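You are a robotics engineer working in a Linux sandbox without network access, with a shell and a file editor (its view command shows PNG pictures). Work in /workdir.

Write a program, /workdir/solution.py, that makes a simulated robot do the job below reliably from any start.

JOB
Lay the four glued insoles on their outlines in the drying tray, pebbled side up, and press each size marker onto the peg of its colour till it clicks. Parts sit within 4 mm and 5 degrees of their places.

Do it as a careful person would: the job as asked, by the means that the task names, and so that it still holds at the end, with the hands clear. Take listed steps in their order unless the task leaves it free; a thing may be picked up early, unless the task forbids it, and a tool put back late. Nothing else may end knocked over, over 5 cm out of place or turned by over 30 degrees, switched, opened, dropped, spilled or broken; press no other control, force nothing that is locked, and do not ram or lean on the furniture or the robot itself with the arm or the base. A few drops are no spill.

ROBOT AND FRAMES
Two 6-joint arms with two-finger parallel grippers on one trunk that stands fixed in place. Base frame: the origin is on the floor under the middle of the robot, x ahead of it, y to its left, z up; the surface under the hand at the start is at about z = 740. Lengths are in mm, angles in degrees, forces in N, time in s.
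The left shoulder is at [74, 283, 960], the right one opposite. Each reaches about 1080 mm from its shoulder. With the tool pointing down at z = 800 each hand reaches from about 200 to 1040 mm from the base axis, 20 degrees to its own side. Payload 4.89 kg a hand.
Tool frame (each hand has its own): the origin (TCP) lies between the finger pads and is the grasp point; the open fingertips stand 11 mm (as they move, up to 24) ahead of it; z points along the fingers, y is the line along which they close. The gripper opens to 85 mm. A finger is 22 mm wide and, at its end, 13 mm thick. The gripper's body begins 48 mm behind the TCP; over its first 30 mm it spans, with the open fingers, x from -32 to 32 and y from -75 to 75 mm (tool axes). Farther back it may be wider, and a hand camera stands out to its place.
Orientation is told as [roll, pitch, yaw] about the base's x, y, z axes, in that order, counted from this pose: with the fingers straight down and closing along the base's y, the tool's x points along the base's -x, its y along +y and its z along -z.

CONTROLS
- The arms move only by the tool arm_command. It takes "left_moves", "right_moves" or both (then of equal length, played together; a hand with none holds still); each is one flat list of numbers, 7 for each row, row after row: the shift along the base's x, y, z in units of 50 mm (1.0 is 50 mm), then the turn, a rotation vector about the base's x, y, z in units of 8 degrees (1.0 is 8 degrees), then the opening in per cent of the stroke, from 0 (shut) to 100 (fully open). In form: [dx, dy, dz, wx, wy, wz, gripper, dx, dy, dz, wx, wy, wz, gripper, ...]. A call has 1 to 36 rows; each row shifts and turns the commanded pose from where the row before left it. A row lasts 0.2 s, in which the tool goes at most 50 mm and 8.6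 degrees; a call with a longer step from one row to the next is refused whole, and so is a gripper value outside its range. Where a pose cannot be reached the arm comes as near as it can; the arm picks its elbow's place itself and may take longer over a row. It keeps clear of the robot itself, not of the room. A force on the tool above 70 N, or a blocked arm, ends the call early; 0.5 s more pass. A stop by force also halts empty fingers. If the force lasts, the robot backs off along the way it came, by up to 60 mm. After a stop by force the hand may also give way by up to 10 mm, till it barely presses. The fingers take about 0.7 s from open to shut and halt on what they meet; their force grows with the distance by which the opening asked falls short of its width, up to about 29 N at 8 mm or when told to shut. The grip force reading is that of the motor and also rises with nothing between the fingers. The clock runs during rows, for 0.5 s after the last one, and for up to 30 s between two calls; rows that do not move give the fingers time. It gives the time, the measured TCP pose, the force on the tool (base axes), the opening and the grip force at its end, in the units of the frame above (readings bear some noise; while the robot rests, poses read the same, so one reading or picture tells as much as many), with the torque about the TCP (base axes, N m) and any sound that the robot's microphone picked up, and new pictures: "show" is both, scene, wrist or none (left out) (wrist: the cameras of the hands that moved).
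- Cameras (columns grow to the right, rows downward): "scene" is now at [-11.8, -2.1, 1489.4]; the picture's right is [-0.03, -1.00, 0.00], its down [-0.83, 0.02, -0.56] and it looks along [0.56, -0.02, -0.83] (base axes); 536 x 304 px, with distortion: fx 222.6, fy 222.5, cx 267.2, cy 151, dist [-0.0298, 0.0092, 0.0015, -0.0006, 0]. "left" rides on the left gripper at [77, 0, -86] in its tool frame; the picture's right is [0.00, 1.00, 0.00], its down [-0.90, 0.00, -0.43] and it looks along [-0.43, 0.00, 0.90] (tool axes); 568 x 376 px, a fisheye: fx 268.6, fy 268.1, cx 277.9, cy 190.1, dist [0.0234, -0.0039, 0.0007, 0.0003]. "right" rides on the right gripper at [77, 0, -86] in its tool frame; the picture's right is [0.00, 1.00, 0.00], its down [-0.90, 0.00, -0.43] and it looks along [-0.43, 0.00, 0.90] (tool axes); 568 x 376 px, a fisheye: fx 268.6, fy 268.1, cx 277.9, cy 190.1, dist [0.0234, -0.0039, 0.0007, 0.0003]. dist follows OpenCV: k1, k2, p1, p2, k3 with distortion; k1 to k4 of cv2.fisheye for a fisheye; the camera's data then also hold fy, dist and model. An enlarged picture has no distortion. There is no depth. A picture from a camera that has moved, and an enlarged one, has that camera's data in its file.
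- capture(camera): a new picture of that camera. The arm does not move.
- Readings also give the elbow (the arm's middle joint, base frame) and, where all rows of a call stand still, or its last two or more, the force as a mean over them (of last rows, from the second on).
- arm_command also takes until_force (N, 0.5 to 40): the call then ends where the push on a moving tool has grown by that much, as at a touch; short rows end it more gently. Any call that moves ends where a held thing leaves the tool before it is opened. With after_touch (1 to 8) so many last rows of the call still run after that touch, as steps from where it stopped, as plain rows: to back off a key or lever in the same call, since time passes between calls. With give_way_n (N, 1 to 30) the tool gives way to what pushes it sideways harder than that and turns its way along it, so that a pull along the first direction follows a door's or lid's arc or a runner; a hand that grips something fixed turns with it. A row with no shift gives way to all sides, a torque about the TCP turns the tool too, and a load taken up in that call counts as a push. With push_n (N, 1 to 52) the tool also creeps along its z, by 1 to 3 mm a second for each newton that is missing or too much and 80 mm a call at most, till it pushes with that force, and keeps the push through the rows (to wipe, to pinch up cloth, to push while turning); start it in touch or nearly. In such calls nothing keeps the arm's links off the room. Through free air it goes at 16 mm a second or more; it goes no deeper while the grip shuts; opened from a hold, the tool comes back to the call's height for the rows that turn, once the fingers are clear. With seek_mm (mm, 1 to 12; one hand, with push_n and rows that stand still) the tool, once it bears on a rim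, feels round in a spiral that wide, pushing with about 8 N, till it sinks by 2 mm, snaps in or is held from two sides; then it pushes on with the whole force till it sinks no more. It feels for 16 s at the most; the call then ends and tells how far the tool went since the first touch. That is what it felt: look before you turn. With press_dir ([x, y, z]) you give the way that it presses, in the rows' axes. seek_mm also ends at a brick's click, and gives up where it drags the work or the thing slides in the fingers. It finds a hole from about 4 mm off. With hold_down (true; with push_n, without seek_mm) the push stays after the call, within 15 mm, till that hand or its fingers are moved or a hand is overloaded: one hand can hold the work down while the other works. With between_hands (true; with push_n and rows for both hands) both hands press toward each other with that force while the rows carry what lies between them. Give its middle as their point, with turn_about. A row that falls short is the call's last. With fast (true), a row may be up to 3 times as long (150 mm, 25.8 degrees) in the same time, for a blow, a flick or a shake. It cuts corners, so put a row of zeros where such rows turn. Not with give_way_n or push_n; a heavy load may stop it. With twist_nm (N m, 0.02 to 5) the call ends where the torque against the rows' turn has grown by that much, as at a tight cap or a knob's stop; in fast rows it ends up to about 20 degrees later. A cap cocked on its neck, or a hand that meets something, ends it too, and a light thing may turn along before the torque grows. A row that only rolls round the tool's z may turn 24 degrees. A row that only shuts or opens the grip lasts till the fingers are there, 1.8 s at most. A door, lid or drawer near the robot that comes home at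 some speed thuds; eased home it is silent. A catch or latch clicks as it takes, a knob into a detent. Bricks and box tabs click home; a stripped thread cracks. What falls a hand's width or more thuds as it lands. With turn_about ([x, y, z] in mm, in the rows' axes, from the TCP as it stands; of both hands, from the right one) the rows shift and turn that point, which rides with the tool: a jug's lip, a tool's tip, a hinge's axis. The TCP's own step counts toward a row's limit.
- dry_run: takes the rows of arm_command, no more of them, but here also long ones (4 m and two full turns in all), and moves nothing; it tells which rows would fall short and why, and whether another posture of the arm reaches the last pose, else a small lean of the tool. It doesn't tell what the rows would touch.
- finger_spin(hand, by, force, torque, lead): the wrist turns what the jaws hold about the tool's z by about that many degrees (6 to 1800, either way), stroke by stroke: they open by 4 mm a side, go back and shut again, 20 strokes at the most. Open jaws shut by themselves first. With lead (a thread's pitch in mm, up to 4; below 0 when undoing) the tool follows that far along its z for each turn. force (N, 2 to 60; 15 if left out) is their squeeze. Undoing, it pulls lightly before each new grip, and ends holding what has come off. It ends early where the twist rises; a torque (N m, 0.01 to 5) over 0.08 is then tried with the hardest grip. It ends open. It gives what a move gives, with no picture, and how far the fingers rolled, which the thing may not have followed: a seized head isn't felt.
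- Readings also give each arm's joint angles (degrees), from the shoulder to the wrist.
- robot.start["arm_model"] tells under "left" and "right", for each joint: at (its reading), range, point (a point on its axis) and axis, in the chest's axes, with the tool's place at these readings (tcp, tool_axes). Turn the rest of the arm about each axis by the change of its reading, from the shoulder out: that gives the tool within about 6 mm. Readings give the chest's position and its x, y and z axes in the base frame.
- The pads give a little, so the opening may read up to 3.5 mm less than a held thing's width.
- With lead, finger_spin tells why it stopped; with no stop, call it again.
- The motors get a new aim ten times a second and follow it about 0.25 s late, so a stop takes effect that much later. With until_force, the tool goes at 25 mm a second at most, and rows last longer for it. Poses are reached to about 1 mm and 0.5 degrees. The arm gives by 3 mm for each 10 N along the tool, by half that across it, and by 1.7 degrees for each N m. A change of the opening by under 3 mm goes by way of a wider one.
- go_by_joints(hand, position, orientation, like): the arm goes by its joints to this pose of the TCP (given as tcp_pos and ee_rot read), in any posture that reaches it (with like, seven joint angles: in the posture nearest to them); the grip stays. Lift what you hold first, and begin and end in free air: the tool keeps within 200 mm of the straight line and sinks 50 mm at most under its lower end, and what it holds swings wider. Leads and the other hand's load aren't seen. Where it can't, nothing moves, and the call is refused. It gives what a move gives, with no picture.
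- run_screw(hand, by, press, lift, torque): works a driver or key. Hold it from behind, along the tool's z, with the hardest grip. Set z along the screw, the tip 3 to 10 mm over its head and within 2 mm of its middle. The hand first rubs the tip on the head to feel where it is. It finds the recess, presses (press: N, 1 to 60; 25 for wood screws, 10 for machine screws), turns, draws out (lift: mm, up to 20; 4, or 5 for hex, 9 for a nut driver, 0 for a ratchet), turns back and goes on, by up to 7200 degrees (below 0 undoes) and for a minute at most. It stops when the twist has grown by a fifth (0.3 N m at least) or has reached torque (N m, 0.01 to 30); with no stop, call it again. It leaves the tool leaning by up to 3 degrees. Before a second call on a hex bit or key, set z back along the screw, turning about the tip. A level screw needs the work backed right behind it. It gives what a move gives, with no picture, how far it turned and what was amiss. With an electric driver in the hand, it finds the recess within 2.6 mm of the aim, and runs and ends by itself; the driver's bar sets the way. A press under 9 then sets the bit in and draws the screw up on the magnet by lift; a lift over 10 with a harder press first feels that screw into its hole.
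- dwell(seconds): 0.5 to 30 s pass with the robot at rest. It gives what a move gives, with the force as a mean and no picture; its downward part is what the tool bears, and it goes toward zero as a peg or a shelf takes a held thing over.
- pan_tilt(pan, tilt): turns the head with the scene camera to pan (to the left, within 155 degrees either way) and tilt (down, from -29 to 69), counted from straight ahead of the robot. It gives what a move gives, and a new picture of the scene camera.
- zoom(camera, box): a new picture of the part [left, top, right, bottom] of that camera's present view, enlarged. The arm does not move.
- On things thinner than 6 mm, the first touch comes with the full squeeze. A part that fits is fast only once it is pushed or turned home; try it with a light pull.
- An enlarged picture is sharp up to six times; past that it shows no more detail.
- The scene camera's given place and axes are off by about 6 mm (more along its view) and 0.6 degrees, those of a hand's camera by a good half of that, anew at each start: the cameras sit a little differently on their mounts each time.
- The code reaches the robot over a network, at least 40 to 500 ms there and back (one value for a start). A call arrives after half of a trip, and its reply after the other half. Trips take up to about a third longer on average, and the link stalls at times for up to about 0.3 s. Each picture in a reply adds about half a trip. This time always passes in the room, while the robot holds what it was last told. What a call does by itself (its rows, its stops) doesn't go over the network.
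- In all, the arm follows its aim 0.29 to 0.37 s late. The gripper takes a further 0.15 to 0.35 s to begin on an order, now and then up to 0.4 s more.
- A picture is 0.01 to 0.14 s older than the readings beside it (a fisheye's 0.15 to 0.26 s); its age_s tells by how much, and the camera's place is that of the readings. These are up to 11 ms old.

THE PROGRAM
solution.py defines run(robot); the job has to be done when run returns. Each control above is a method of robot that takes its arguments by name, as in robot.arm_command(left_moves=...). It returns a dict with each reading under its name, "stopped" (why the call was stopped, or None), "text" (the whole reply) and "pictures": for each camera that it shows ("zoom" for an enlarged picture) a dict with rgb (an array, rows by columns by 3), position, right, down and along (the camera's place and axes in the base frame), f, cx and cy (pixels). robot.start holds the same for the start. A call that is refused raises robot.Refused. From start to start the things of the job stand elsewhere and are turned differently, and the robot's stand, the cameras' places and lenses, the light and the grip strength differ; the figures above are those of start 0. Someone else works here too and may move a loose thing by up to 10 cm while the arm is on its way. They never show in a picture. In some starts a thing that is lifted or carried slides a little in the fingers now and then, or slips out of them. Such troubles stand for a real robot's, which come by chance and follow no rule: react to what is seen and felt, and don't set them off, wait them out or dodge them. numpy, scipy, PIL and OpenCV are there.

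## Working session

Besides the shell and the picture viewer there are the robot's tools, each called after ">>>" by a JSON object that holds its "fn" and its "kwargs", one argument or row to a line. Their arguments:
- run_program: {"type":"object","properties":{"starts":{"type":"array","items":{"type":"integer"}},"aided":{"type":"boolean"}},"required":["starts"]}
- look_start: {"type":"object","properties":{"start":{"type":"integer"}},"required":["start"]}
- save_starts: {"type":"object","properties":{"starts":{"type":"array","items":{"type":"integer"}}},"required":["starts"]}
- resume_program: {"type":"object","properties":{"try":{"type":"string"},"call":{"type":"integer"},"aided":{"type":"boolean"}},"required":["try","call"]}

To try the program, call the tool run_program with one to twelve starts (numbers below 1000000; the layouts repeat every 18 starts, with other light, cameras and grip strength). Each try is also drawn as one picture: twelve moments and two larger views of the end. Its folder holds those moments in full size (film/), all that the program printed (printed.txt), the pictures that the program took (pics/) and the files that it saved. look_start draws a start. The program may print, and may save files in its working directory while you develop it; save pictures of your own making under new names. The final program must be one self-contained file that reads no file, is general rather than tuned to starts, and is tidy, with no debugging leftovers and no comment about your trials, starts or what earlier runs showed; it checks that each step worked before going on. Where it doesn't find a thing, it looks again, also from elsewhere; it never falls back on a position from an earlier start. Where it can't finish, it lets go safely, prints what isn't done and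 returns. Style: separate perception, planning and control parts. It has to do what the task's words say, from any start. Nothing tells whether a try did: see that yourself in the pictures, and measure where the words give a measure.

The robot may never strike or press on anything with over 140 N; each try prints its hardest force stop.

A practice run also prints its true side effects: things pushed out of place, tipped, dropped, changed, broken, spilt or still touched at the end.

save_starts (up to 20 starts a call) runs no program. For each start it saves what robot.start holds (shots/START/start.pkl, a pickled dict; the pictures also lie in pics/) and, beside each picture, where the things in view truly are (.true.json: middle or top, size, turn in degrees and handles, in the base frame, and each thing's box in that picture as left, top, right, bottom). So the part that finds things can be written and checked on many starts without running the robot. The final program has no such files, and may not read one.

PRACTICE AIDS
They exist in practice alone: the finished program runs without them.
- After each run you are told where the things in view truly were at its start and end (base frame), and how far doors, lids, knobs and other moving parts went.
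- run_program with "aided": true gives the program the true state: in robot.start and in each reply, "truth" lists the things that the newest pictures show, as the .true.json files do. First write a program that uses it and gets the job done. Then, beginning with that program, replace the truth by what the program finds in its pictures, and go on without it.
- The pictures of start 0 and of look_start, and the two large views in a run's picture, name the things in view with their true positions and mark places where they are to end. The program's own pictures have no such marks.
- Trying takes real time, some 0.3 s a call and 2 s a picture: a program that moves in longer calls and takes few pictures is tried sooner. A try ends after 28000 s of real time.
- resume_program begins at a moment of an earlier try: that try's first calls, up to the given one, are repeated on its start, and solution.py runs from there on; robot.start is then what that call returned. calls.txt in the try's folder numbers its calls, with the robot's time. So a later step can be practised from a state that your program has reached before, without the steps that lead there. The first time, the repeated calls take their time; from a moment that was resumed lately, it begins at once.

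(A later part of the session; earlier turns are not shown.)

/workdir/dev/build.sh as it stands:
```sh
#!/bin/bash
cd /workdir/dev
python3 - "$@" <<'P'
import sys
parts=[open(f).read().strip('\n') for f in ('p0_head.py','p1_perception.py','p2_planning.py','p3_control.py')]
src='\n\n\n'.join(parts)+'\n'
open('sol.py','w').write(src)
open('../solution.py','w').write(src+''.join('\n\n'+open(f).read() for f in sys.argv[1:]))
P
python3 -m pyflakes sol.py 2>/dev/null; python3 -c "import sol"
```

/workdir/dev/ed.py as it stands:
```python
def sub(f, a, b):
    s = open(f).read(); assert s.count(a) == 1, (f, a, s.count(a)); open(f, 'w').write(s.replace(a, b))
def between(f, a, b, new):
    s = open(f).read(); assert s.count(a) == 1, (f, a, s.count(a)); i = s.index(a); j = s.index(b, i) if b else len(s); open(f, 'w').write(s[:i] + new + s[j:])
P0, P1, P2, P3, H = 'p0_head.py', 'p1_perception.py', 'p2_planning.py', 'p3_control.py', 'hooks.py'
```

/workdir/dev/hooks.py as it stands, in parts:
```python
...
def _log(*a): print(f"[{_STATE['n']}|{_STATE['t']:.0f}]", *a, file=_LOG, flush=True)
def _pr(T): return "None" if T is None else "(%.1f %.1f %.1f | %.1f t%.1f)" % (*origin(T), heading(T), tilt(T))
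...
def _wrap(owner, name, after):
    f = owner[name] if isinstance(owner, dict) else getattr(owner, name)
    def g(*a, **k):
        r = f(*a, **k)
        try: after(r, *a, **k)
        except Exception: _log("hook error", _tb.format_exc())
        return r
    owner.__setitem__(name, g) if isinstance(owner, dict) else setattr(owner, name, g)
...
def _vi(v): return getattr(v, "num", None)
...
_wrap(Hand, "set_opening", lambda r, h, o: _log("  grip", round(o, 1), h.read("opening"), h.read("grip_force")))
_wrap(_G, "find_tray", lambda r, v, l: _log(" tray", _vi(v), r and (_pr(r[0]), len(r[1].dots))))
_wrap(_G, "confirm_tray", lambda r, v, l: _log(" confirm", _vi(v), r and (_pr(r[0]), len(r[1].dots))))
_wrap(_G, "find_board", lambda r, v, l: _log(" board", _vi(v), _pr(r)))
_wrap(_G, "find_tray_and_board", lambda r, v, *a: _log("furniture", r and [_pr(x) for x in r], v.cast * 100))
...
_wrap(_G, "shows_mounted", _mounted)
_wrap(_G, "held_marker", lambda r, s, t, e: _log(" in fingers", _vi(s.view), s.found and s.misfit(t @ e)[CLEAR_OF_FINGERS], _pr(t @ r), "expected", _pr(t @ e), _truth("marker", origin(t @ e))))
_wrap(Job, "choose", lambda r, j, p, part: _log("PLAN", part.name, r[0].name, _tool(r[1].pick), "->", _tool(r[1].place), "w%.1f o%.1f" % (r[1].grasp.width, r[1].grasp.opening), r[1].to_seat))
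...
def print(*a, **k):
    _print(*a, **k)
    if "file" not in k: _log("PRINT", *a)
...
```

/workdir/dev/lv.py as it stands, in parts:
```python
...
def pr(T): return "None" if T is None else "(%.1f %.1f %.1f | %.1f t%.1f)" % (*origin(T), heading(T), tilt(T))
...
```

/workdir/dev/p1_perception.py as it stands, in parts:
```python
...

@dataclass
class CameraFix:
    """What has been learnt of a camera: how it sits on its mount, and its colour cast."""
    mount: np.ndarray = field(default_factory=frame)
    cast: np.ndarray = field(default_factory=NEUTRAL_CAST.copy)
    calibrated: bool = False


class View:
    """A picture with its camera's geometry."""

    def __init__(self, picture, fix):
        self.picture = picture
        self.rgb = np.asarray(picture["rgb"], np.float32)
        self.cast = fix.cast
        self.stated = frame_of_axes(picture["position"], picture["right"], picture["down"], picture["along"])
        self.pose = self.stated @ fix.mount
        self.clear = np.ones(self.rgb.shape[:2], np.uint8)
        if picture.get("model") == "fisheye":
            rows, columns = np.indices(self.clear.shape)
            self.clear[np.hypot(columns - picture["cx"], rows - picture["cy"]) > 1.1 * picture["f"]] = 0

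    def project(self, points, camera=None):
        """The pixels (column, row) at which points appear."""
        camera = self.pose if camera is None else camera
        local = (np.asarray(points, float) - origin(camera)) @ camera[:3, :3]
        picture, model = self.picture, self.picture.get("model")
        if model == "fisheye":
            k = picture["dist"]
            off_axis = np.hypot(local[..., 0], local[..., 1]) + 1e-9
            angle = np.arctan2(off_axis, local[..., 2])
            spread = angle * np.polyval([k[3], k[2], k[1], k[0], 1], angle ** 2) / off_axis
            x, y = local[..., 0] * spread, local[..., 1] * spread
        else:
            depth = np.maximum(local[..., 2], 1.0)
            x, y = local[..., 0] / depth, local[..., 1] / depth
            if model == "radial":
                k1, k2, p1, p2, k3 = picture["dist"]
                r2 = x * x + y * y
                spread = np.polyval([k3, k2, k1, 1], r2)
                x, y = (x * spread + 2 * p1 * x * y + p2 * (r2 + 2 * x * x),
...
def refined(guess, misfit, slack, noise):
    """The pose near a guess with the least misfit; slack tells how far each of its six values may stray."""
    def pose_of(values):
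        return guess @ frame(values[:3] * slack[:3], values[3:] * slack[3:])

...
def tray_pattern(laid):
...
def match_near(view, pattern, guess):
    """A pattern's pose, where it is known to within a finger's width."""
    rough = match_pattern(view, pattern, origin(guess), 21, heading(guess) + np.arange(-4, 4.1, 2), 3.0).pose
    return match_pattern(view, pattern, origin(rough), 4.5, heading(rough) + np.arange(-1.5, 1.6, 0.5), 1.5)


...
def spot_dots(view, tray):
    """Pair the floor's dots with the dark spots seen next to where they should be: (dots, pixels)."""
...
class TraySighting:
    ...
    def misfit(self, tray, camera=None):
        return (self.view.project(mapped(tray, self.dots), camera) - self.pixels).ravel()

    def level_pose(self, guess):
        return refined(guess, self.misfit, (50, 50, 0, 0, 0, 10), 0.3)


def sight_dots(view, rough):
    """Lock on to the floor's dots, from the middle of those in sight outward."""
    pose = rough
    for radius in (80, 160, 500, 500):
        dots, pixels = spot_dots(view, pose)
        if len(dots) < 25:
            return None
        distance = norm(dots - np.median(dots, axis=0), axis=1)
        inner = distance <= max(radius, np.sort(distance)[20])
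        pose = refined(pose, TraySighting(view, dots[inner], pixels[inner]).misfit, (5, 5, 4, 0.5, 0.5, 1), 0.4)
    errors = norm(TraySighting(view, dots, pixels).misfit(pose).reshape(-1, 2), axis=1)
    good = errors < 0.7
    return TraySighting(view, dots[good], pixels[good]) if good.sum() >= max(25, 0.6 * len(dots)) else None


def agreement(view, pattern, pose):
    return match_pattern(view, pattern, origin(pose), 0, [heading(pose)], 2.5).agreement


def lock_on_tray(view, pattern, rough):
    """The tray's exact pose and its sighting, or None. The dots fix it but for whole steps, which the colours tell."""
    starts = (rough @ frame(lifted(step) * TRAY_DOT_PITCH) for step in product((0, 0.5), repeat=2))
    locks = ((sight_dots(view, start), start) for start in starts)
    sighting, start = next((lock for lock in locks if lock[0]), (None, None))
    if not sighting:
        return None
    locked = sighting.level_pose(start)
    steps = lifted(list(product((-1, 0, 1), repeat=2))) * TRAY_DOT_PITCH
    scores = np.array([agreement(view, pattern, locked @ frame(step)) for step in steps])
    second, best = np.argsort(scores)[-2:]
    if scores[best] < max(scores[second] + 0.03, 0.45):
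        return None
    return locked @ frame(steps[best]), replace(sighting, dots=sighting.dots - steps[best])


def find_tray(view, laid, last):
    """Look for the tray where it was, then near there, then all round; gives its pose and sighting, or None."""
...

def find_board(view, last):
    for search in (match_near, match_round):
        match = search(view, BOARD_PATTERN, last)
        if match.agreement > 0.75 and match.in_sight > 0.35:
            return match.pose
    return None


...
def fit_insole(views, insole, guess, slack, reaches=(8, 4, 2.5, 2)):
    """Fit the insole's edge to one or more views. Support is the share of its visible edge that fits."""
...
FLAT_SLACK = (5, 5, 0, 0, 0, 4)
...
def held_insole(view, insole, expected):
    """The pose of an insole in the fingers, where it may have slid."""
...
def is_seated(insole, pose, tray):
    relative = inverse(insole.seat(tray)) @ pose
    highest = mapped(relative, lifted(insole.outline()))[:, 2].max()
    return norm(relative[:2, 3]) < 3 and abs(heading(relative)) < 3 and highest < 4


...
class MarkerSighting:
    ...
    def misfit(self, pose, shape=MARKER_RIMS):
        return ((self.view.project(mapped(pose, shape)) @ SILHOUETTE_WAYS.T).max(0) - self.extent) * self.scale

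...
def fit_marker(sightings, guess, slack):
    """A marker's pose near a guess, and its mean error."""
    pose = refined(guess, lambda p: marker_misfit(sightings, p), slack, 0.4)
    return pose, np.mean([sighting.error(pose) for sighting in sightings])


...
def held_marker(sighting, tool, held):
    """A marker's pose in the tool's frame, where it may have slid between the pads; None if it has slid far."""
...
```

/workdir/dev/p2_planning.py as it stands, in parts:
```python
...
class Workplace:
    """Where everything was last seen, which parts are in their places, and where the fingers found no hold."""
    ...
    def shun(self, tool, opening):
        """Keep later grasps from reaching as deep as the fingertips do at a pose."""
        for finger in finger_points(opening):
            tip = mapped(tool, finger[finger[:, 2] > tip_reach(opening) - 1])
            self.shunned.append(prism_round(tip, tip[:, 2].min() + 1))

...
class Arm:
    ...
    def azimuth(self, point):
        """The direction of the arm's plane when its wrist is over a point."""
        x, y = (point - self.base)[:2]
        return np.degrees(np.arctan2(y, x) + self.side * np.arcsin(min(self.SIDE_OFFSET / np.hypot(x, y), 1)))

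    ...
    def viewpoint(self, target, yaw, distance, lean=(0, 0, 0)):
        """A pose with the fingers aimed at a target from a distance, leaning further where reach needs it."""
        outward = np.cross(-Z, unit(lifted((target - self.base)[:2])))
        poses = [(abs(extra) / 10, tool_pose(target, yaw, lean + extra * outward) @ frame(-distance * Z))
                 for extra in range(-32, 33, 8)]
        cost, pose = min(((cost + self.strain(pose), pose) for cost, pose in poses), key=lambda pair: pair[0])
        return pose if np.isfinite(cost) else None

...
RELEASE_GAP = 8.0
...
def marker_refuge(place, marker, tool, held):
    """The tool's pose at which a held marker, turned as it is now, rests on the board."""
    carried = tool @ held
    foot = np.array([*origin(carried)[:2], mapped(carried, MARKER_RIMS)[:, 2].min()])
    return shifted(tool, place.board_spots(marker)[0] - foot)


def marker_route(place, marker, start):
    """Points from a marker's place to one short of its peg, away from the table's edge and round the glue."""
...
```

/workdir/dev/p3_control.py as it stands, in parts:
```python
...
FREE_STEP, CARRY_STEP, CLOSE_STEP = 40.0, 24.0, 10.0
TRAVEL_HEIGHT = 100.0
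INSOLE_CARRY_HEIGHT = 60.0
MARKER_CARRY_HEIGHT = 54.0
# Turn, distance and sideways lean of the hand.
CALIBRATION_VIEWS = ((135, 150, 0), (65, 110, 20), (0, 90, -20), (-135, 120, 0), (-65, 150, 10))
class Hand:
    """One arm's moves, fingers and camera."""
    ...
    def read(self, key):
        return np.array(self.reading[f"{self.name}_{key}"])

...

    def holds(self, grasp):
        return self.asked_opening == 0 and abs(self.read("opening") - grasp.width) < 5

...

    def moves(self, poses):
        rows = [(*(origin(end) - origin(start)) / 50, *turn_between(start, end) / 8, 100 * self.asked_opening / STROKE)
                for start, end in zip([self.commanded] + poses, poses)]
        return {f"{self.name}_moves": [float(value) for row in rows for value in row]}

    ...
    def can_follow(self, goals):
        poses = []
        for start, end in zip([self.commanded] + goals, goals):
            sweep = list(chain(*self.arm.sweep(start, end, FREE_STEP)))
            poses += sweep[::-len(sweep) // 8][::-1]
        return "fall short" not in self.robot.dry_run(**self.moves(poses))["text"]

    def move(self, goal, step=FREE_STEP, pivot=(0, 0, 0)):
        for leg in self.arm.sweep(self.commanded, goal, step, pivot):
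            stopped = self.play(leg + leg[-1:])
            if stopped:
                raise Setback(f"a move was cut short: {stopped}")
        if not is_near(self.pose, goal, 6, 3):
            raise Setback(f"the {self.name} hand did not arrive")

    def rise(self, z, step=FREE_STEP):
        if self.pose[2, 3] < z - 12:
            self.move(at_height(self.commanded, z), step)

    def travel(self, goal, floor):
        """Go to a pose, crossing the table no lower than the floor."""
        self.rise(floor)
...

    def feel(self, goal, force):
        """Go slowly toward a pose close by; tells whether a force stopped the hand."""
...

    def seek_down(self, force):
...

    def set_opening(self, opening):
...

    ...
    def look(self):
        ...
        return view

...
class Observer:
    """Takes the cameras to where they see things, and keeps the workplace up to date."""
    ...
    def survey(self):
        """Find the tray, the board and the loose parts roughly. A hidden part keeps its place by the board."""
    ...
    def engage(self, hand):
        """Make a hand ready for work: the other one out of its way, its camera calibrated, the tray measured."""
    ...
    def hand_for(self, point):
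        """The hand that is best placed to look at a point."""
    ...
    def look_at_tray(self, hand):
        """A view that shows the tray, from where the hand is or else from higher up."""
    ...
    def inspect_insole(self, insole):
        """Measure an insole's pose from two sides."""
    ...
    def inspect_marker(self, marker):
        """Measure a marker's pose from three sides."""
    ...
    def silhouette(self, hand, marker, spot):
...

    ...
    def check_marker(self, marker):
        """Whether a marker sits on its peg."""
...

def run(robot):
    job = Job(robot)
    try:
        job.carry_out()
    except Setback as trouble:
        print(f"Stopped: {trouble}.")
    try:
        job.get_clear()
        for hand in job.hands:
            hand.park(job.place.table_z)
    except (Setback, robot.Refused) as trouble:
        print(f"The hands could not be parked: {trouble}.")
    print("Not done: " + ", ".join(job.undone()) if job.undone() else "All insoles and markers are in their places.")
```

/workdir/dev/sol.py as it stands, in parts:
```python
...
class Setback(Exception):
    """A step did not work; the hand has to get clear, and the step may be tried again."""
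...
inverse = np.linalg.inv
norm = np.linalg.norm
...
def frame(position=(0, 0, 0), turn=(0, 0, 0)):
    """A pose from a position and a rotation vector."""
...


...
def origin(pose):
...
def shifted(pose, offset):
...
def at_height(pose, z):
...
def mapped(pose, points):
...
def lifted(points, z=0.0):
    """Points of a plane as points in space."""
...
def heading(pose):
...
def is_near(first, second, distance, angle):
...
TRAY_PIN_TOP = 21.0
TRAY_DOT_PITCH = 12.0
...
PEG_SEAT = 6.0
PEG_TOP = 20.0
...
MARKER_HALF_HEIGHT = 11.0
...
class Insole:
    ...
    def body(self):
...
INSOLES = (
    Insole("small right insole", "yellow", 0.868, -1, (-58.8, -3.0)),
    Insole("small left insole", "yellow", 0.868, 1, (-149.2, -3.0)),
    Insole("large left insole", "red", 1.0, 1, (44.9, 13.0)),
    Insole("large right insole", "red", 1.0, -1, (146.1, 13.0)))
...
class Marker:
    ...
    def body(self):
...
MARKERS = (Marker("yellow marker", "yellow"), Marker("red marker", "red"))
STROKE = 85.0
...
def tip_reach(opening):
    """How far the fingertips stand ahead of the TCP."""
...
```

```bash
cd /workdir/dev; cat > e_now.py <<'E'
from ed import *
between(P3,"@dataclass\nclass Load:","def run(robot):",'''@dataclass
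class Load:
    """A part in a hand: its pose in the tool's frame, and the tool's way from where the part can be set down."""
    hand: Hand
    grasp: Grasp
    held: np.ndarray
    trail: list

    @property
    def pose(self):
        return self.hand.pose @ self.held

    def is_held(self):
        return abs(self.hand.read("opening") - self.grasp.width) < 5

    def check(self):
        if not self.is_held():
            raise Setback("it is not held in the fingers")

    def carry(self, goal, step):
        tool = goal @ inverse(self.held)
        self.hand.move(tool, step, origin(self.held))
        self.trail.append(tool)
        self.check()

    def lift(self, z):
        self.carry(at_height(self.pose, max(z, self.pose[2, 3] + 25)), CLOSE_STEP)

    def lower(self, goal, force):
        self.hand.feel(goal @ inverse(self.held), force)

    def put_back(self):
        hand = self.hand
        height = max(pose[2, 3] for pose in (hand.commanded, *self.trail))
        for pose in (hand.commanded, *self.trail[::-1]):
            if not is_near(at_height(pose, height), hand.commanded, 3, 2):
                hand.move(at_height(pose, height), CARRY_STEP)
        hand.feel(shifted(self.trail[0], -3 * Z), 2.5)


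class Job:
    def __init__(self, robot):
        self.robot = robot
        self.place = Workplace()
        self.hands = [Hand(robot, "right"), Hand(robot, "left")]
        self.observer = Observer(robot, self.hands, self.place)
        self.load = None

    def carry_out(self):
        self.attempt("survey", self.observer.survey)
        for _ in range(3):
            for part in INSOLES + MARKERS:
                if part not in self.place.done:
                    self.attempt(part.name, self.lay_insole if part in INSOLES else self.mount_marker, part)
            for part in INSOLES + MARKERS:
                self.attempt(f"check of the {part.name}", self.review, part)
            if not self.undone():
                return

    def undone(self):
        return [part.name for part in INSOLES + MARKERS if part not in self.place.done]

    def attempt(self, title, step, *arguments):
        """Run a step; after a setback get clear, look round again and repeat it."""
        for turn in range(ATTEMPTS):
            try:
                if turn:
                    self.get_clear()
                    self.observer.survey()
                return step(*arguments)
            except (Setback, self.robot.Refused) as trouble:
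                print(f"{title}: {trouble}")
        raise Setback(f"{title} did not work")

    def get_clear(self):
        """Set down what is held, and lift the hands off the work."""
        if self.load:
            try:
                if self.load.is_held():
                    self.load.put_back()
            except (Setback, self.robot.Refused) as trouble:
                print(f"setting a part down: {trouble}")
            self.let_go()
        for hand in self.hands:
            hand.rise(self.place.table_z + TRAVEL_HEIGHT, CLOSE_STEP)

    def choose(self, planner, part):
        """The best transfer for a part that an arm can follow, and its hand."""
        for plan in planner([(hand.reluctance, hand.arm) for hand in self.hands], self.place, part):
            hand = self.observer.engage(next(hand for hand in self.hands if hand.arm is plan.arm))
            if hand.can_follow([shifted(plan.pick, 50 * Z), plan.pick, shifted(plan.place, 50 * Z), plan.place]):
                return hand, plan
        self.place.shunned.clear()
        raise Setback("no grasp is free and in reach")

    def pick_up(self, hand, plan, part, look_again):
        """Hover over a part, see that it still lies there, and shut the fingers on it."""
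        place, pose, grasp = self.place, self.place.loose[part], plan.grasp
        hover = mapped(pose, part.body())[:, 2].max() + 12 - mapped(plan.pick, tip_reach(grasp.opening) * Z)[2]
        hand.set_opening(grasp.opening)
        hand.travel(shifted(plan.pick, hover * Z), place.table_z + TRAVEL_HEIGHT)
        place.shun(plan.pick, grasp.opening)
        seen = look_again(pose)
        if seen is None or not is_near(seen, pose, 4, 4):
            raise Setback("it is not seen where it was")
        pick = seen @ grasp.tool
        if not is_near(seen, pose, 1, 1):
            hand.move(shifted(pick, hover * Z), CLOSE_STEP)
        if hand.feel(pick, 3) and hand.pose[2, 3] > pick[2, 3] + 2.5:
            place.shun(hand.pose, grasp.opening)
            raise Setback("a finger met something on the way down")
        held = inverse(hand.pose) @ seen
        self.load = Load(hand, grasp, shifted(held, (inverse(grasp.tool)[1, 3] - held[1, 3]) * Y), [pick])
        hand.set_opening(0)
        self.load.check()
        place.shunned.clear()
        del place.loose[part]
        return self.load

    def let_go(self):
        load, self.load = self.load, None
        load.hand.set_opening(load.grasp.width + RELEASE_GAP)
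        load.hand.rise(self.place.table_z + TRAVEL_HEIGHT, CLOSE_STEP)

    # ---- Insoles ----

    def lay_insole(self, insole):
        self.review(insole)
        if insole in self.place.done:
            return
        hand, plan = self.choose(insole_transfers, insole)

        def look_again(pose):
            fit = fit_insole([hand.look()], insole, pose, FLAT_SLACK)
            return fit.pose if fit.support > 0.7 else None

        load = self.pick_up(hand, plan, insole, look_again)
        load.lift(self.place.table_z + INSOLE_CARRY_HEIGHT)
        load.carry(at_height(insole.seat(self.place.tray), load.pose[2, 3]), CARRY_STEP)
        self.lower_insole(load, insole)
        self.place.loose[insole] = insole.seat(self.place.tray)
        self.let_go()
        self.confirm(insole)

    def align_insole(self, load, insole):
        """Bring a held insole just over its pins, going by one picture of both it and the tray."""
        hand, carry_z = load.hand, self.place.table_z + INSOLE_CARRY_HEIGHT
        for _ in range(6):
            fit = held_insole(self.observer.look_at_tray(hand), insole, load.pose)
            if fit.support < 0.6:
                raise Setback("it is not seen in the fingers")
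            load.held = inverse(hand.pose) @ fit.pose
            hover = shifted(insole.seat(self.place.tray), TRAY_PIN_TOP * Z)
            if is_near(fit.pose, hover, 1.3, 0.7):
                return
            if norm((origin(hover) - origin(fit.pose))[:2]) > 12:
                hand.rise(hand.pose[2, 3] + carry_z - fit.pose[2, 3], CLOSE_STEP)
                load.carry(at_height(hover, load.pose[2, 3]), CLOSE_STEP)
                continue
            load.carry(hover, CLOSE_STEP)
            if is_near(fit.pose, hover, 2.5, 1.2):
                return
        raise Setback("it could not be brought over its outline")

    def lower_insole(self, load, insole):
        for _ in range(4):
            self.align_insole(load, insole)
            hover, seat = load.pose, insole.seat(self.place.tray)
            load.lower(shifted(seat, -1.5 * Z), 2.5)
            if load.pose[2, 3] < seat[2, 3] + 5:
                return
            load.carry(shifted(hover, 8 * Z), CLOSE_STEP)
        raise Setback("it catches on the tray's pins")

    # ---- Markers ----

    def mount_marker(self, marker):
        place = self.place
        if place.pose_of(marker) is None or is_near(place.pose_of(marker), marker.seat(place.tray), 35, 180):
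            self.review(marker)
        for _ in range(4):
            if marker not in place.done:
                self.move_marker(marker)
        if marker not in place.done:
            raise Setback("it could not be stood upright within reach of its peg")
        if marker not in place.clicked:
            self.press_from_above(marker)

    def move_marker(self, marker):
        """Take a marker to its peg, or else set it down where a better grasp can be had."""
        self.observer.inspect_marker(marker)
        hand, plan = self.choose(marker_transfers, marker)

        def look_again(pose):
            sighting = self.observer.silhouette(hand, marker, origin(pose))
            if not sighting.found:
                return None
            pose, error = fit_marker([sighting], pose, (3, 3, 0.3, 0, 0, 0))
            return pose if error < 1.5 else None

        load = self.pick_up(hand, plan, marker, look_again)
        load.lift(self.place.table_z + MARKER_CARRY_HEIGHT)
        load.trail = [marker_refuge(self.place, marker, hand.pose, load.held)]
        if plan.to_seat:
            self.press_on_peg(load, marker, inverse(marker.seat(self.place.tray)) @ plan.goal)
        else:
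            self.stand_on_board(load, marker, plan.goal)

    def stand_on_board(self, load, marker, goal):
        over_goal = at_height(goal, load.pose[2, 3])
        load.carry(shifted(load.pose, origin(over_goal) - origin(load.pose)), CARRY_STEP)
        load.carry(over_goal, CARRY_STEP)
        load.carry(shifted(goal, 12 * Z), CLOSE_STEP)
        load.lower(shifted(goal, -3 * Z), 2)
        self.place.loose[marker] = goal
        self.let_go()

    def press_on_peg(self, load, marker, spin):
        """Carry an upright marker to its peg, turned by spin about it, and click it home."""
        place, hand, start = self.place, load.hand, load.pose
        *route, halt = [np.array([*point[:2], start[2, 3]]) for point in marker_route(place, marker, origin(start))]
        for point in route:
            load.carry(shifted(start, point - origin(start)), CARRY_STEP)
        for _ in range(3):
            goal = marker.seat(place.tray) @ spin
            load.carry(shifted(goal, halt - origin(goal)), CARRY_STEP)
            held = held_marker(self.observer.silhouette(hand, marker, origin(load.pose)), hand.pose, load.held)
            if held is None:
                raise Setback("it has slid far in the fingers")
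            load.held = held
            if self.push_home(load, self.align_marker(load, marker, spin)):
                break
            load.carry(at_height(load.pose, halt[2]), CLOSE_STEP)
        else:
            raise Setback("it does not go down on its peg")
        place.loose[marker] = marker.seat(place.tray)
        self.let_go()
        if hand.clicked:
            place.clicked.add(marker)
        self.confirm(marker)

    def align_marker(self, load, marker, spin):
        """Bring a held marker just over its peg; gives the pose at which it will be home."""
        self.observer.look_at_tray(load.hand)
        for _ in range(3):
            aimed = marker.seat(self.place.tray) @ spin
            load.carry(at_height(aimed, load.pose[2, 3]), CARRY_STEP)
            self.observer.look_at_tray(load.hand)
            goal = marker.seat(self.place.tray) @ spin
            if is_near(goal, aimed, 3, 2):
                load.carry(shifted(goal, (PEG_TOP - PEG_SEAT + 4) * Z), CLOSE_STEP)
                return goal
        raise Setback("the tray does not stay in place")

    def push_home(self, load, goal):
        """Push a marker down its peg, feeling for the peg if it bears on it; tells whether it went down."""
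        hand = load.hand

        def is_down():
            return hand.clicked or load.pose[2, 3] < goal[2, 3] + 4

        hand.clicked = False
        load.lower(shifted(goal, -5 * Z), 7)
        load.check()
        if not is_down():
            hand.seek_down(12)
        if is_down() and not hand.clicked:
            hand.feel(shifted(hand.commanded, -9 * Z), CLICK_FORCE)
        return is_down()

    def press_from_above(self, marker):
        """Press with shut fingers on a marker that sits on its peg but was not heard to click."""
        hand = self.observer.hand_for(origin(marker.seat(self.place.tray)))
        top = mapped(marker.seat(self.place.tray), MARKER_HALF_HEIGHT * Z)
        pressing = hand.arm.viewpoint(top, hand.arm.azimuth(top), tip_reach(0))
        if pressing is None:
            raise Setback("its peg is out of reach")
        hand.set_opening(0)
        hand.travel(shifted(pressing, 12 * Z), self.place.table_z + TRAVEL_HEIGHT)
        if not hand.feel(shifted(pressing, -12 * Z), CLICK_FORCE + 4):
            raise Setback("the fingers did not meet it")
        hand.rise(self.place.table_z + TRAVEL_HEIGHT, CLOSE_STEP)
        hand.set_opening(STROKE / 2)
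        self.place.clicked.add(marker)
        self.confirm(marker)

    # ---- Checks ----

    def review(self, part):
        """Look at a part and note whether it is in its place."""
        place = self.place
        if part in place.done:
            place.loose[part] = place.pose_of(part)
            place.done.discard(part)
        if part in INSOLES:
            in_place = is_seated(part, self.observer.inspect_insole(part), place.tray)
        else:
            in_place = self.observer.check_marker(part)
        if in_place:
            place.done.add(part)
            place.loose.pop(part, None)
        else:
            place.clicked.discard(part)

    def confirm(self, part):
        self.review(part)
        if part not in self.place.done:
            raise Setback("it does not sit in its place")


''')
between(P3,"    def holds(self, grasp):","    def moves(self","")
sub(P3,'''# Turn, distance and''','''CLICK_FORCE = 14.0
ATTEMPTS = 10
# Turn, distance and''')
between(H,'_wrap(_G, "find_tray"','_wrap(_G, "find_board"','''_wrap(_G, "find_tray", lambda r, v, laid, l: _log(" tray", _vi(v), r and (_pr(r[0]), len(r[1].dots), np.sort([agreement(v, tray_pattern(laid), r[0] @ frame(lifted(s) * 12)) for s in product((-1, 0, 1), repeat=2)])[:-3:-1] * 100)))
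''')
sub(H,"_pr(t @ r), ","r is not None and _pr(t @ r), ")
E
python3 e_now.py; ./build.sh
cat > t_tray.py <<'E'
from lv import *
import re,os
rng=np.random.default_rng(0)
for run in sys.argv[1:]:
    V=load(run);res=[]
    T=None
    for n,v in V.items():
        tr=[x for x in v.d['truth'] or [] if x['name']=='drying tray']
        if tr: T=frame((*tr[0]['centre'][:2],746),tr[0]['yaw']*Z)
        if v.picture.get('model')!='fisheye' or T is None or norm(origin(v.d['tool'])[:2]-origin(T)[:2])>260: continue
        laid=[i for i in INSOLES for x in v.d['truth'] if x['name']==i.name and x['centre'][2]==757]
        if len(laid)<int(os.environ.get('MINLAID',3)): continue
        off=frame((*rng.uniform(-14,14,2),0),rng.uniform(-1,1)*Z)
        t=time.time();r=find_tray(v,laid,T@off);t=time.time()-t
        sc=np.sort([agreement(v,tray_pattern(laid),(r[0] if r else T)@frame(lifted(s)*12)) for s in product((-1,0,1),repeat=2)])[::-1]
        res.append('%d(%d):%s %.2f/%.2f'%(n,len(laid),'%.0f'%norm(origin(r[0])-origin(T)) if r else 'NONE',sc[0],sc[0]-sc[1]))
        if len(res)>34: break
    print(run,' '.join(res),flush=True)
E
timeout 550 python3 t_tray.py 014_start4 014_start11 014_start15
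```

```text
014_start4 146(3):2 0.83/0.11 149(3):1 0.79/0.10 166(3):2 0.87/0.09 168(3):2 0.87/0.04 174(4):3 0.90/0.10 177(4):2 0.86/0.10 204(4):1 0.79/0.15 212(4):1 0.92/0.12 222(4):1 0.92/0.12 241(4):NONE 0.73/0.00 244(4):8 0.76/0.04 247(4):6 0.77/0.04 250(4):NONE 0.77/0.07 253(4):NONE 0.74/0.00 257(4):7 0.79/0.04 260(4):8 0.76/0.04 263(4):6 0.77/0.04 266(4):NONE 0.77/0.07 269(4):NONE 0.74/0.01 273(4):7 0.79/0.03 276(4):8 0.76/0.04 279(4):6 0.77/0.04 282(4):NONE 0.77/0.08 285(4):NONE 0.74/0.01 292(4):1 0.86/0.10 310(4):7 0.79/0.04 313(4):9 0.77/0.03 316(4):6 0.77/0.04 319(4):NONE 0.77/0.07 322(4):NONE 0.74/0.01 326(4):7 0.80/0.04 329(4):9 0.77/0.03 332(4):6 0.78/0.05 335(4):NONE 0.77/0.07 338(4):NONE 0.74/0.00
014_start11 98(3):0 0.84/0.11 101(3):1 0.82/0.10 125(3):0 0.86/0.08 142(3):0 0.87/0.03 144(3):NONE 0.85/0.01 150(4):1 0.89/0.09 153(4):1 0.87/0.10 254(4):1 0.81/0.15 262(4):0 0.92/0.12 272(4):0 0.92/0.12 299(4):0 0.68/0.14 301(4):0 0.63/0.11 308(4):0 0.66/0.11 310(4):0 0.59/0.10 312(4):1 0.65/0.12 319(4):0 0.58/0.05 321(4):0 0.62/0.14 323(4):0 0.61/0.19 343(4):0 0.88/0.09 399(4):1 0.75/0.17 401(4):0 0.77/0.18 409(4):0 0.83/0.20 419(4):0 0.83/0.19 423(4):0 0.86/0.11 426(4):0 0.86/0.14 429(4):0 0.84/0.13 432(4):0 0.91/0.14 435(4):0 0.86/0.09 438(4):0 0.85/0.09 441(4):0 0.89/0.09 444(4):0 0.86/0.10 447(4):0 0.91/0.13 451(4):0 0.84/0.20
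014_start15 105(3):1 0.80/0.14 108(3):1 0.82/0.17 126(3):1 0.85/0.05 128(3):1 0.85/0.03 134(4):1 0.83/0.15 137(4):1 0.89/0.14 163(4):1 0.80/0.15 165(4):1 0.80/0.17 172(4):1 0.79/0.18 200(4):1 0.85/0.15 207(4):1 0.85/0.15 211(4):1 0.83/0.14 214(4):1 0.83/0.12 217(4):1 0.80/0.13 220(4):1 0.82/0.13 223(4):1 0.83/0.13 226(4):1 0.85/0.15 229(4):1 0.84/0.14 232(4):0 0.89/0.14 235(4):1 0.78/0.18 239(4):1 0.85/0.15
```

```bash
cd /workdir/dev; cat > t1.py <<'E'
from lv import *
V=load('014_start4');T=frame((412.2,-257,746),-89.7*Z);P=tray_pattern(INSOLES)
for n in (241,244,247,250,253):
    v=V[n]
    r=match_near(v,P,T);print(n,'near',pr(r.pose),r.agreement)
    for st in (T,r.pose):
        s=sight_dots(v,st)
        if not s: print('  no lock');continue
        L=s.level_pose(st);F=refined(st,s.misfit,(5,5,4,.5,.5,1),.4)
        for p in (L,F): print('  ',pr(p),len(s.dots),np.round([agreement(v,P,p@frame(lifted(s)*12)) for s in product((-1,0,1),repeat=2)],2))
E
python3 t1.py; grep -h "^.*mount " ../runs/014*/log.txt | cut -c1-150
```

```text
241 near (418.2 -264.5 746.0 | -91.2 t0.0) 0.7960901745861348
   (412.1 -254.6 746.0 | -90.2 t0.0) 120 [0.32 0.39 0.41 0.6  0.67 0.67 0.67 0.77 0.76]
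   (410.9 -255.0 754.4 | -90.6 t0.5) 120 [0.25 0.4  0.3  0.51 0.66 0.54 0.71 0.9  0.74]
   (411.6 -264.8 746.0 | -90.8 t0.0) 150 [0.56 0.62 0.62 0.7  0.79 0.77 0.53 0.6  0.61]
   (410.8 -267.0 754.4 | -90.6 t0.5) 150 [0.51 0.66 0.54 0.71 0.89 0.74 0.49 0.66 0.54]
244 near (404.7 -261.5 746.0 | -91.2 t0.0) 0.7722611698231663
   (406.3 -264.0 746.0 | -90.1 t0.0) 145 [0.59 0.67 0.64 0.66 0.76 0.72 0.48 0.57 0.55]
   (403.6 -264.3 751.7 | -90.4 t0.6) 145 [0.54 0.67 0.58 0.7  0.87 0.74 0.46 0.6  0.52]
   (406.3 -264.0 746.0 | -90.1 t0.0) 145 [0.59 0.67 0.63 0.66 0.76 0.72 0.48 0.57 0.55]
   (403.6 -264.3 751.7 | -90.4 t0.6) 145 [0.54 0.67 0.58 0.7  0.87 0.74 0.46 0.6  0.52]
247 near (403.2 -255.5 746.0 | -91.2 t0.0) 0.7957693747660053
   (407.4 -253.9 746.0 | -90.3 t0.0) 104 [0.49 0.53 0.52 0.7  0.77 0.72 0.55 0.59 0.56]
   (405.3 -250.4 751.2 | -90.6 t0.5) 104 [0.49 0.62 0.56 0.67 0.83 0.74 0.44 0.56 0.51]
   (407.4 -253.9 746.0 | -90.3 t0.0) 104 [0.49 0.53 0.52 0.7  0.77 0.72 0.55 0.59 0.56]
   (405.3 -250.4 751.2 | -90.6 t0.5) 104 [0.49 0.62 0.56 0.67 0.83 0.74 0.44 0.56 0.5 ]
250 near (407.7 -261.5 746.0 | -91.2 t0.0) 0.78241394420371
   (415.7 -258.4 746.0 | -91.1 t0.0) 135 [0.54 0.55 0.49 0.72 0.75 0.67 0.62 0.64 0.56]
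   (419.0 -258.5 755.1 | -90.6 t0.5) 135 [0.52 0.6  0.52 0.74 0.86 0.75 0.51 0.59 0.5 ]
   (404.5 -262.2 746.0 | -90.6 t0.0) 110 [0.51 0.65 0.65 0.57 0.72 0.74 0.43 0.56 0.55]
   (407.1 -258.4 755.1 | -90.6 t0.5) 110 [0.35 0.52 0.6  0.54 0.74 0.86 0.35 0.51 0.59]
253 near (422.7 -255.5 746.0 | -91.2 t0.0) 0.7701689865462502
   (412.4 -253.6 746.0 | -90.9 t0.0) 172 [0.51 0.55 0.56 0.7  0.76 0.76 0.56 0.61 0.64]
   (413.4 -252.5 755.6 | -90.7 t0.3) 172 [0.49 0.65 0.52 0.7  0.9  0.72 0.5  0.66 0.52]
   (424.7 -253.7 746.0 | -90.9 t0.0) 139 [0.55 0.56 0.44 0.76 0.75 0.59 0.61 0.64 0.48]
   (425.4 -252.7 755.7 | -90.7 t0.3) 139 [0.65 0.52 0.38 0.9  0.72 0.54 0.66 0.52 0.37]
[20|58] mount 5 [-0.3 -1.8  0.1] [-2.  -0.2  2.2] (574.4 -304.5 746.0 | -89.8 t0.0) 0.21 [ 5.2 -8.2] true[574.0, -305.0, 753.0] y-90.0 t0 z[740.0, 767
[20|54] mount 5 [-3.  -0.9  0.4] [ 1.7 -2.4 -1. ] (515.4 -205.0 746.0 | -89.9 t0.0) 0.22 [  6.3 -10.2] true[515.0, -205.0, 753.0] y-90.0 t0 z[740.0, 7
[20|58] mount 5 [ 1.1  0.6 -5.3] [-1.  -0.9  0.8] (574.7 -347.7 746.0 | 90.2 t0.0) 0.12 [ 3.5 -9.4] true[574.0, -347.0, 753.0] y90.0 t0 z[740.0, 767.0
[20|57] mount 5 [-1.9  1.4 -2.7] [ 1.4 -2.7  0.6] (435.4 -352.2 746.0 | -87.4 t0.0) 0.14 [  4.4 -10. ] true[436.0, -352.0, 753.0] y-87.0 t0 z[740.0, 7
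[20|54] mount 5 [ 3.9 -3.6 -4.3] [1.6 2.4 0. ] (468.9 -348.8 746.0 | -90.0 t0.0) 0.18 [ 4.7 -8.2] true[469.0, -348.0, 753.0] y-90.0 t0 z[740.0, 767.0]
[21|61] mount 4 [-4.1 -0.4  4.9] [-2.3  1.3 -2.8] (411.3 -259.0 746.0 | -89.8 t0.0) 0.18 [ 0.  -3.3] true[412.0, -258.0, 753.0] y-90.0 t0 z[740.0, 767
```

```bash
cd /workdir/dev; cat > e_now.py <<'E'
from ed import *
between(P1,"def sight_dots(","def agreement(",'''def sight_dots(view, rough):
    """Lock on to the floor's dots, from the middle of those in sight outward: (apparent pose, sighting), or None."""
    pose = rough
    for radius in (80, 160, 500, 500):
        dots, pixels = spot_dots(view, pose)
        if len(dots) < 25:
            return None
        distance = norm(dots - np.median(dots, axis=0), axis=1)
        inner = distance <= max(radius, np.sort(distance)[20])
        pose = refined(pose, TraySighting(view, dots[inner], pixels[inner]).misfit, (5, 5, 4, 0.5, 0.5, 1), 0.4)
    errors = norm(TraySighting(view, dots, pixels).misfit(pose).reshape(-1, 2), axis=1)
    good = errors < 0.7
    return (pose, TraySighting(view, dots[good], pixels[good])) if good.sum() >= max(25, 0.6 * len(dots)) else None


''')
between(P1,"def lock_on_tray(","def find_board(",'''def lock_on_tray(view, pattern, rough, last):
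    """The tray's exact pose and its sighting, or None. The dots fix it but for whole steps, which the colours tell."""
    starts = [rough @ frame(lifted(step) * TRAY_DOT_PITCH) for step in product((0, 0.5), repeat=2)]
    pose, sighting = next(filter(None, (sight_dots(view, start) for start in starts)), (None, None))
    steps = lifted(list(product((0, -1, 1), repeat=2))) * TRAY_DOT_PITCH
    for _ in range(3 if sighting else 0):
        level = sighting.level_pose(frame((*origin(pose)[:2], rough[2, 3]), heading(pose) * Z))
        scores = [agreement(view, pattern, pose @ frame(step)) for step in steps]
        lead = -0.02 if is_near(level, last, 3.5, 1) else 0.03
        if scores[0] > max(max(scores[1:]) + lead, 0.45):
            return level, sighting
        step = steps[np.argmax(scores)]
        pose, sighting = pose @ frame(step), replace(sighting, dots=sighting.dots - step)
    return None


def find_tray(view, laid, last):
    """Look for the tray where it was, then near there, then all round; gives its pose and sighting, or None."""
    pattern = tray_pattern(laid)
    for search in (None, match_near, match_round):
        rough = search(view, pattern, last).pose if search else last
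        found = lock_on_tray(view, pattern, rough, last) if agreement(view, pattern, rough) > 0.42 else None
        if found:
            return found
    return None


''')
E
python3 e_now.py; ./build.sh;timeout 550 python3 t_tray.py 014_start4 014_start11; MINLAID=0 timeout 550 python3 t_tray.py 014_start3 014_start4
```

```text
014_start4 146(3):2 0.83/0.11 149(3):1 0.79/0.10 166(3):2 0.87/0.09 168(3):2 0.87/0.04 174(4):3 0.90/0.10 177(4):2 0.86/0.10 204(4):1 0.79/0.15 212(4):1 0.92/0.12 222(4):1 0.92/0.12 241(4):9 0.77/0.04 244(4):8 0.76/0.05 247(4):6 0.77/0.04 250(4):5 0.74/0.00 253(4):4 0.76/0.00 257(4):9 0.77/0.04 260(4):8 0.76/0.04 263(4):6 0.78/0.04 266(4):5 0.75/0.01 269(4):4 0.77/0.02 273(4):9 0.77/0.02 276(4):10 0.76/0.03 279(4):6 0.77/0.04 282(4):4 0.75/0.02 285(4):5 0.76/0.00 292(4):1 0.86/0.10 310(4):9 0.77/0.02 313(4):10 0.75/0.03 316(4):6 0.77/0.04 319(4):4 0.75/0.03 322(4):4 0.76/0.00 326(4):9 0.77/0.02 329(4):8 0.76/0.04 332(4):6 0.78/0.04 335(4):4 0.74/0.00 338(4):4 0.76/0.01
014_start11 98(3):0 0.84/0.11 101(3):1 0.82/0.10 125(3):0 0.86/0.08 142(3):0 0.87/0.03 144(3):NONE 0.85/0.01 150(4):1 0.89/0.09 153(4):1 0.87/0.10 254(4):1 0.81/0.15 262(4):0 0.92/0.12 272(4):0 0.92/0.12 299(4):0 0.68/0.14 301(4):0 0.63/0.11 308(4):0 0.66/0.11 310(4):0 0.59/0.10 312(4):1 0.65/0.12 319(4):0 0.58/0.05 321(4):0 0.62/0.14 323(4):0 0.61/0.19 343(4):0 0.88/0.09 399(4):0 0.75/0.17 401(4):0 0.77/0.18 409(4):0 0.83/0.20 419(4):0 0.83/0.19 423(4):0 0.86/0.11 426(4):0 0.86/0.14 429(4):0 0.84/0.13 432(4):0 0.91/0.14 435(4):0 0.86/0.09 438(4):0 0.85/0.09 441(4):0 0.89/0.08 444(4):0 0.86/0.10 447(4):0 0.91/0.13 451(4):0 0.84/0.20
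014_start3 8(0):6 0.75/0.17 11(0):7 0.72/0.17 14(0):8 0.72/0.07 17(0):7 0.75/0.16 20(0):8 0.81/0.23 23(0):1 0.76/0.15 43(0):1 0.78/0.09 46(0):1 0.76/0.15 49(0):1 0.76/0.15 54(0):1 0.72/0.09 59(0):0 0.76/0.18 61(0):0 0.76/0.18 67(1):1 0.79/0.15 70(1):1 0.78/0.14 86(1):0 0.80/0.14 88(1):1 0.80/0.13 94(2):1 0.82/0.13 97(2):1 0.83/0.14 121(2):1 0.83/0.10 127(2):1 0.82/0.13 135(2):1 0.86/0.07 140(2):0 0.80/0.15 142(2):0 0.78/0.12 148(3):1 0.83/0.14 151(3):0 0.84/0.12 168(3):0 0.88/0.12 170(3):0 0.86/0.06 177(4):1 0.89/0.11 180(4):1 0.86/0.13 231(4):0 0.93/0.17 233(4):0 0.81/0.17 240(4):0 0.85/0.17 267(4):0 0.78/0.21 269(4):0 0.78/0.18 276(4):0 0.87/0.13
014_start4 9(0):4 0.69/0.08 12(0):4 0.63/0.08 15(0):5 0.67/0.02 18(0):4 0.69/0.13 21(0):2 0.72/0.12 24(0):2 0.78/0.13 37(0):0 0.75/0.16 39(0):0 0.75/0.13 45(1):1 0.76/0.15 48(1):0 0.77/0.14 71(1):1 0.78/0.10 95(1):1 0.77/0.11 98(1):0 0.75/0.14 101(1):1 0.81/0.15 106(1):1 0.83/0.12 111(1):1 0.80/0.13 113(1):1 0.78/0.10 119(2):0 0.77/0.13 122(2):2 0.83/0.13 138(2):1 0.75/0.12 140(2):1 0.74/0.10 146(3):2 0.83/0.11 149(3):1 0.79/0.10 166(3):2 0.87/0.08 168(3):2 0.87/0.04 174(4):3 0.90/0.10 177(4):2 0.86/0.10 204(4):1 0.79/0.15 212(4):1 0.92/0.13 222(4):1 0.92/0.12 241(4):9 0.77/0.01 244(4):10 0.75/0.03 247(4):6 0.77/0.04 250(4):4 0.75/0.03 253(4):5 0.76/0.00
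```

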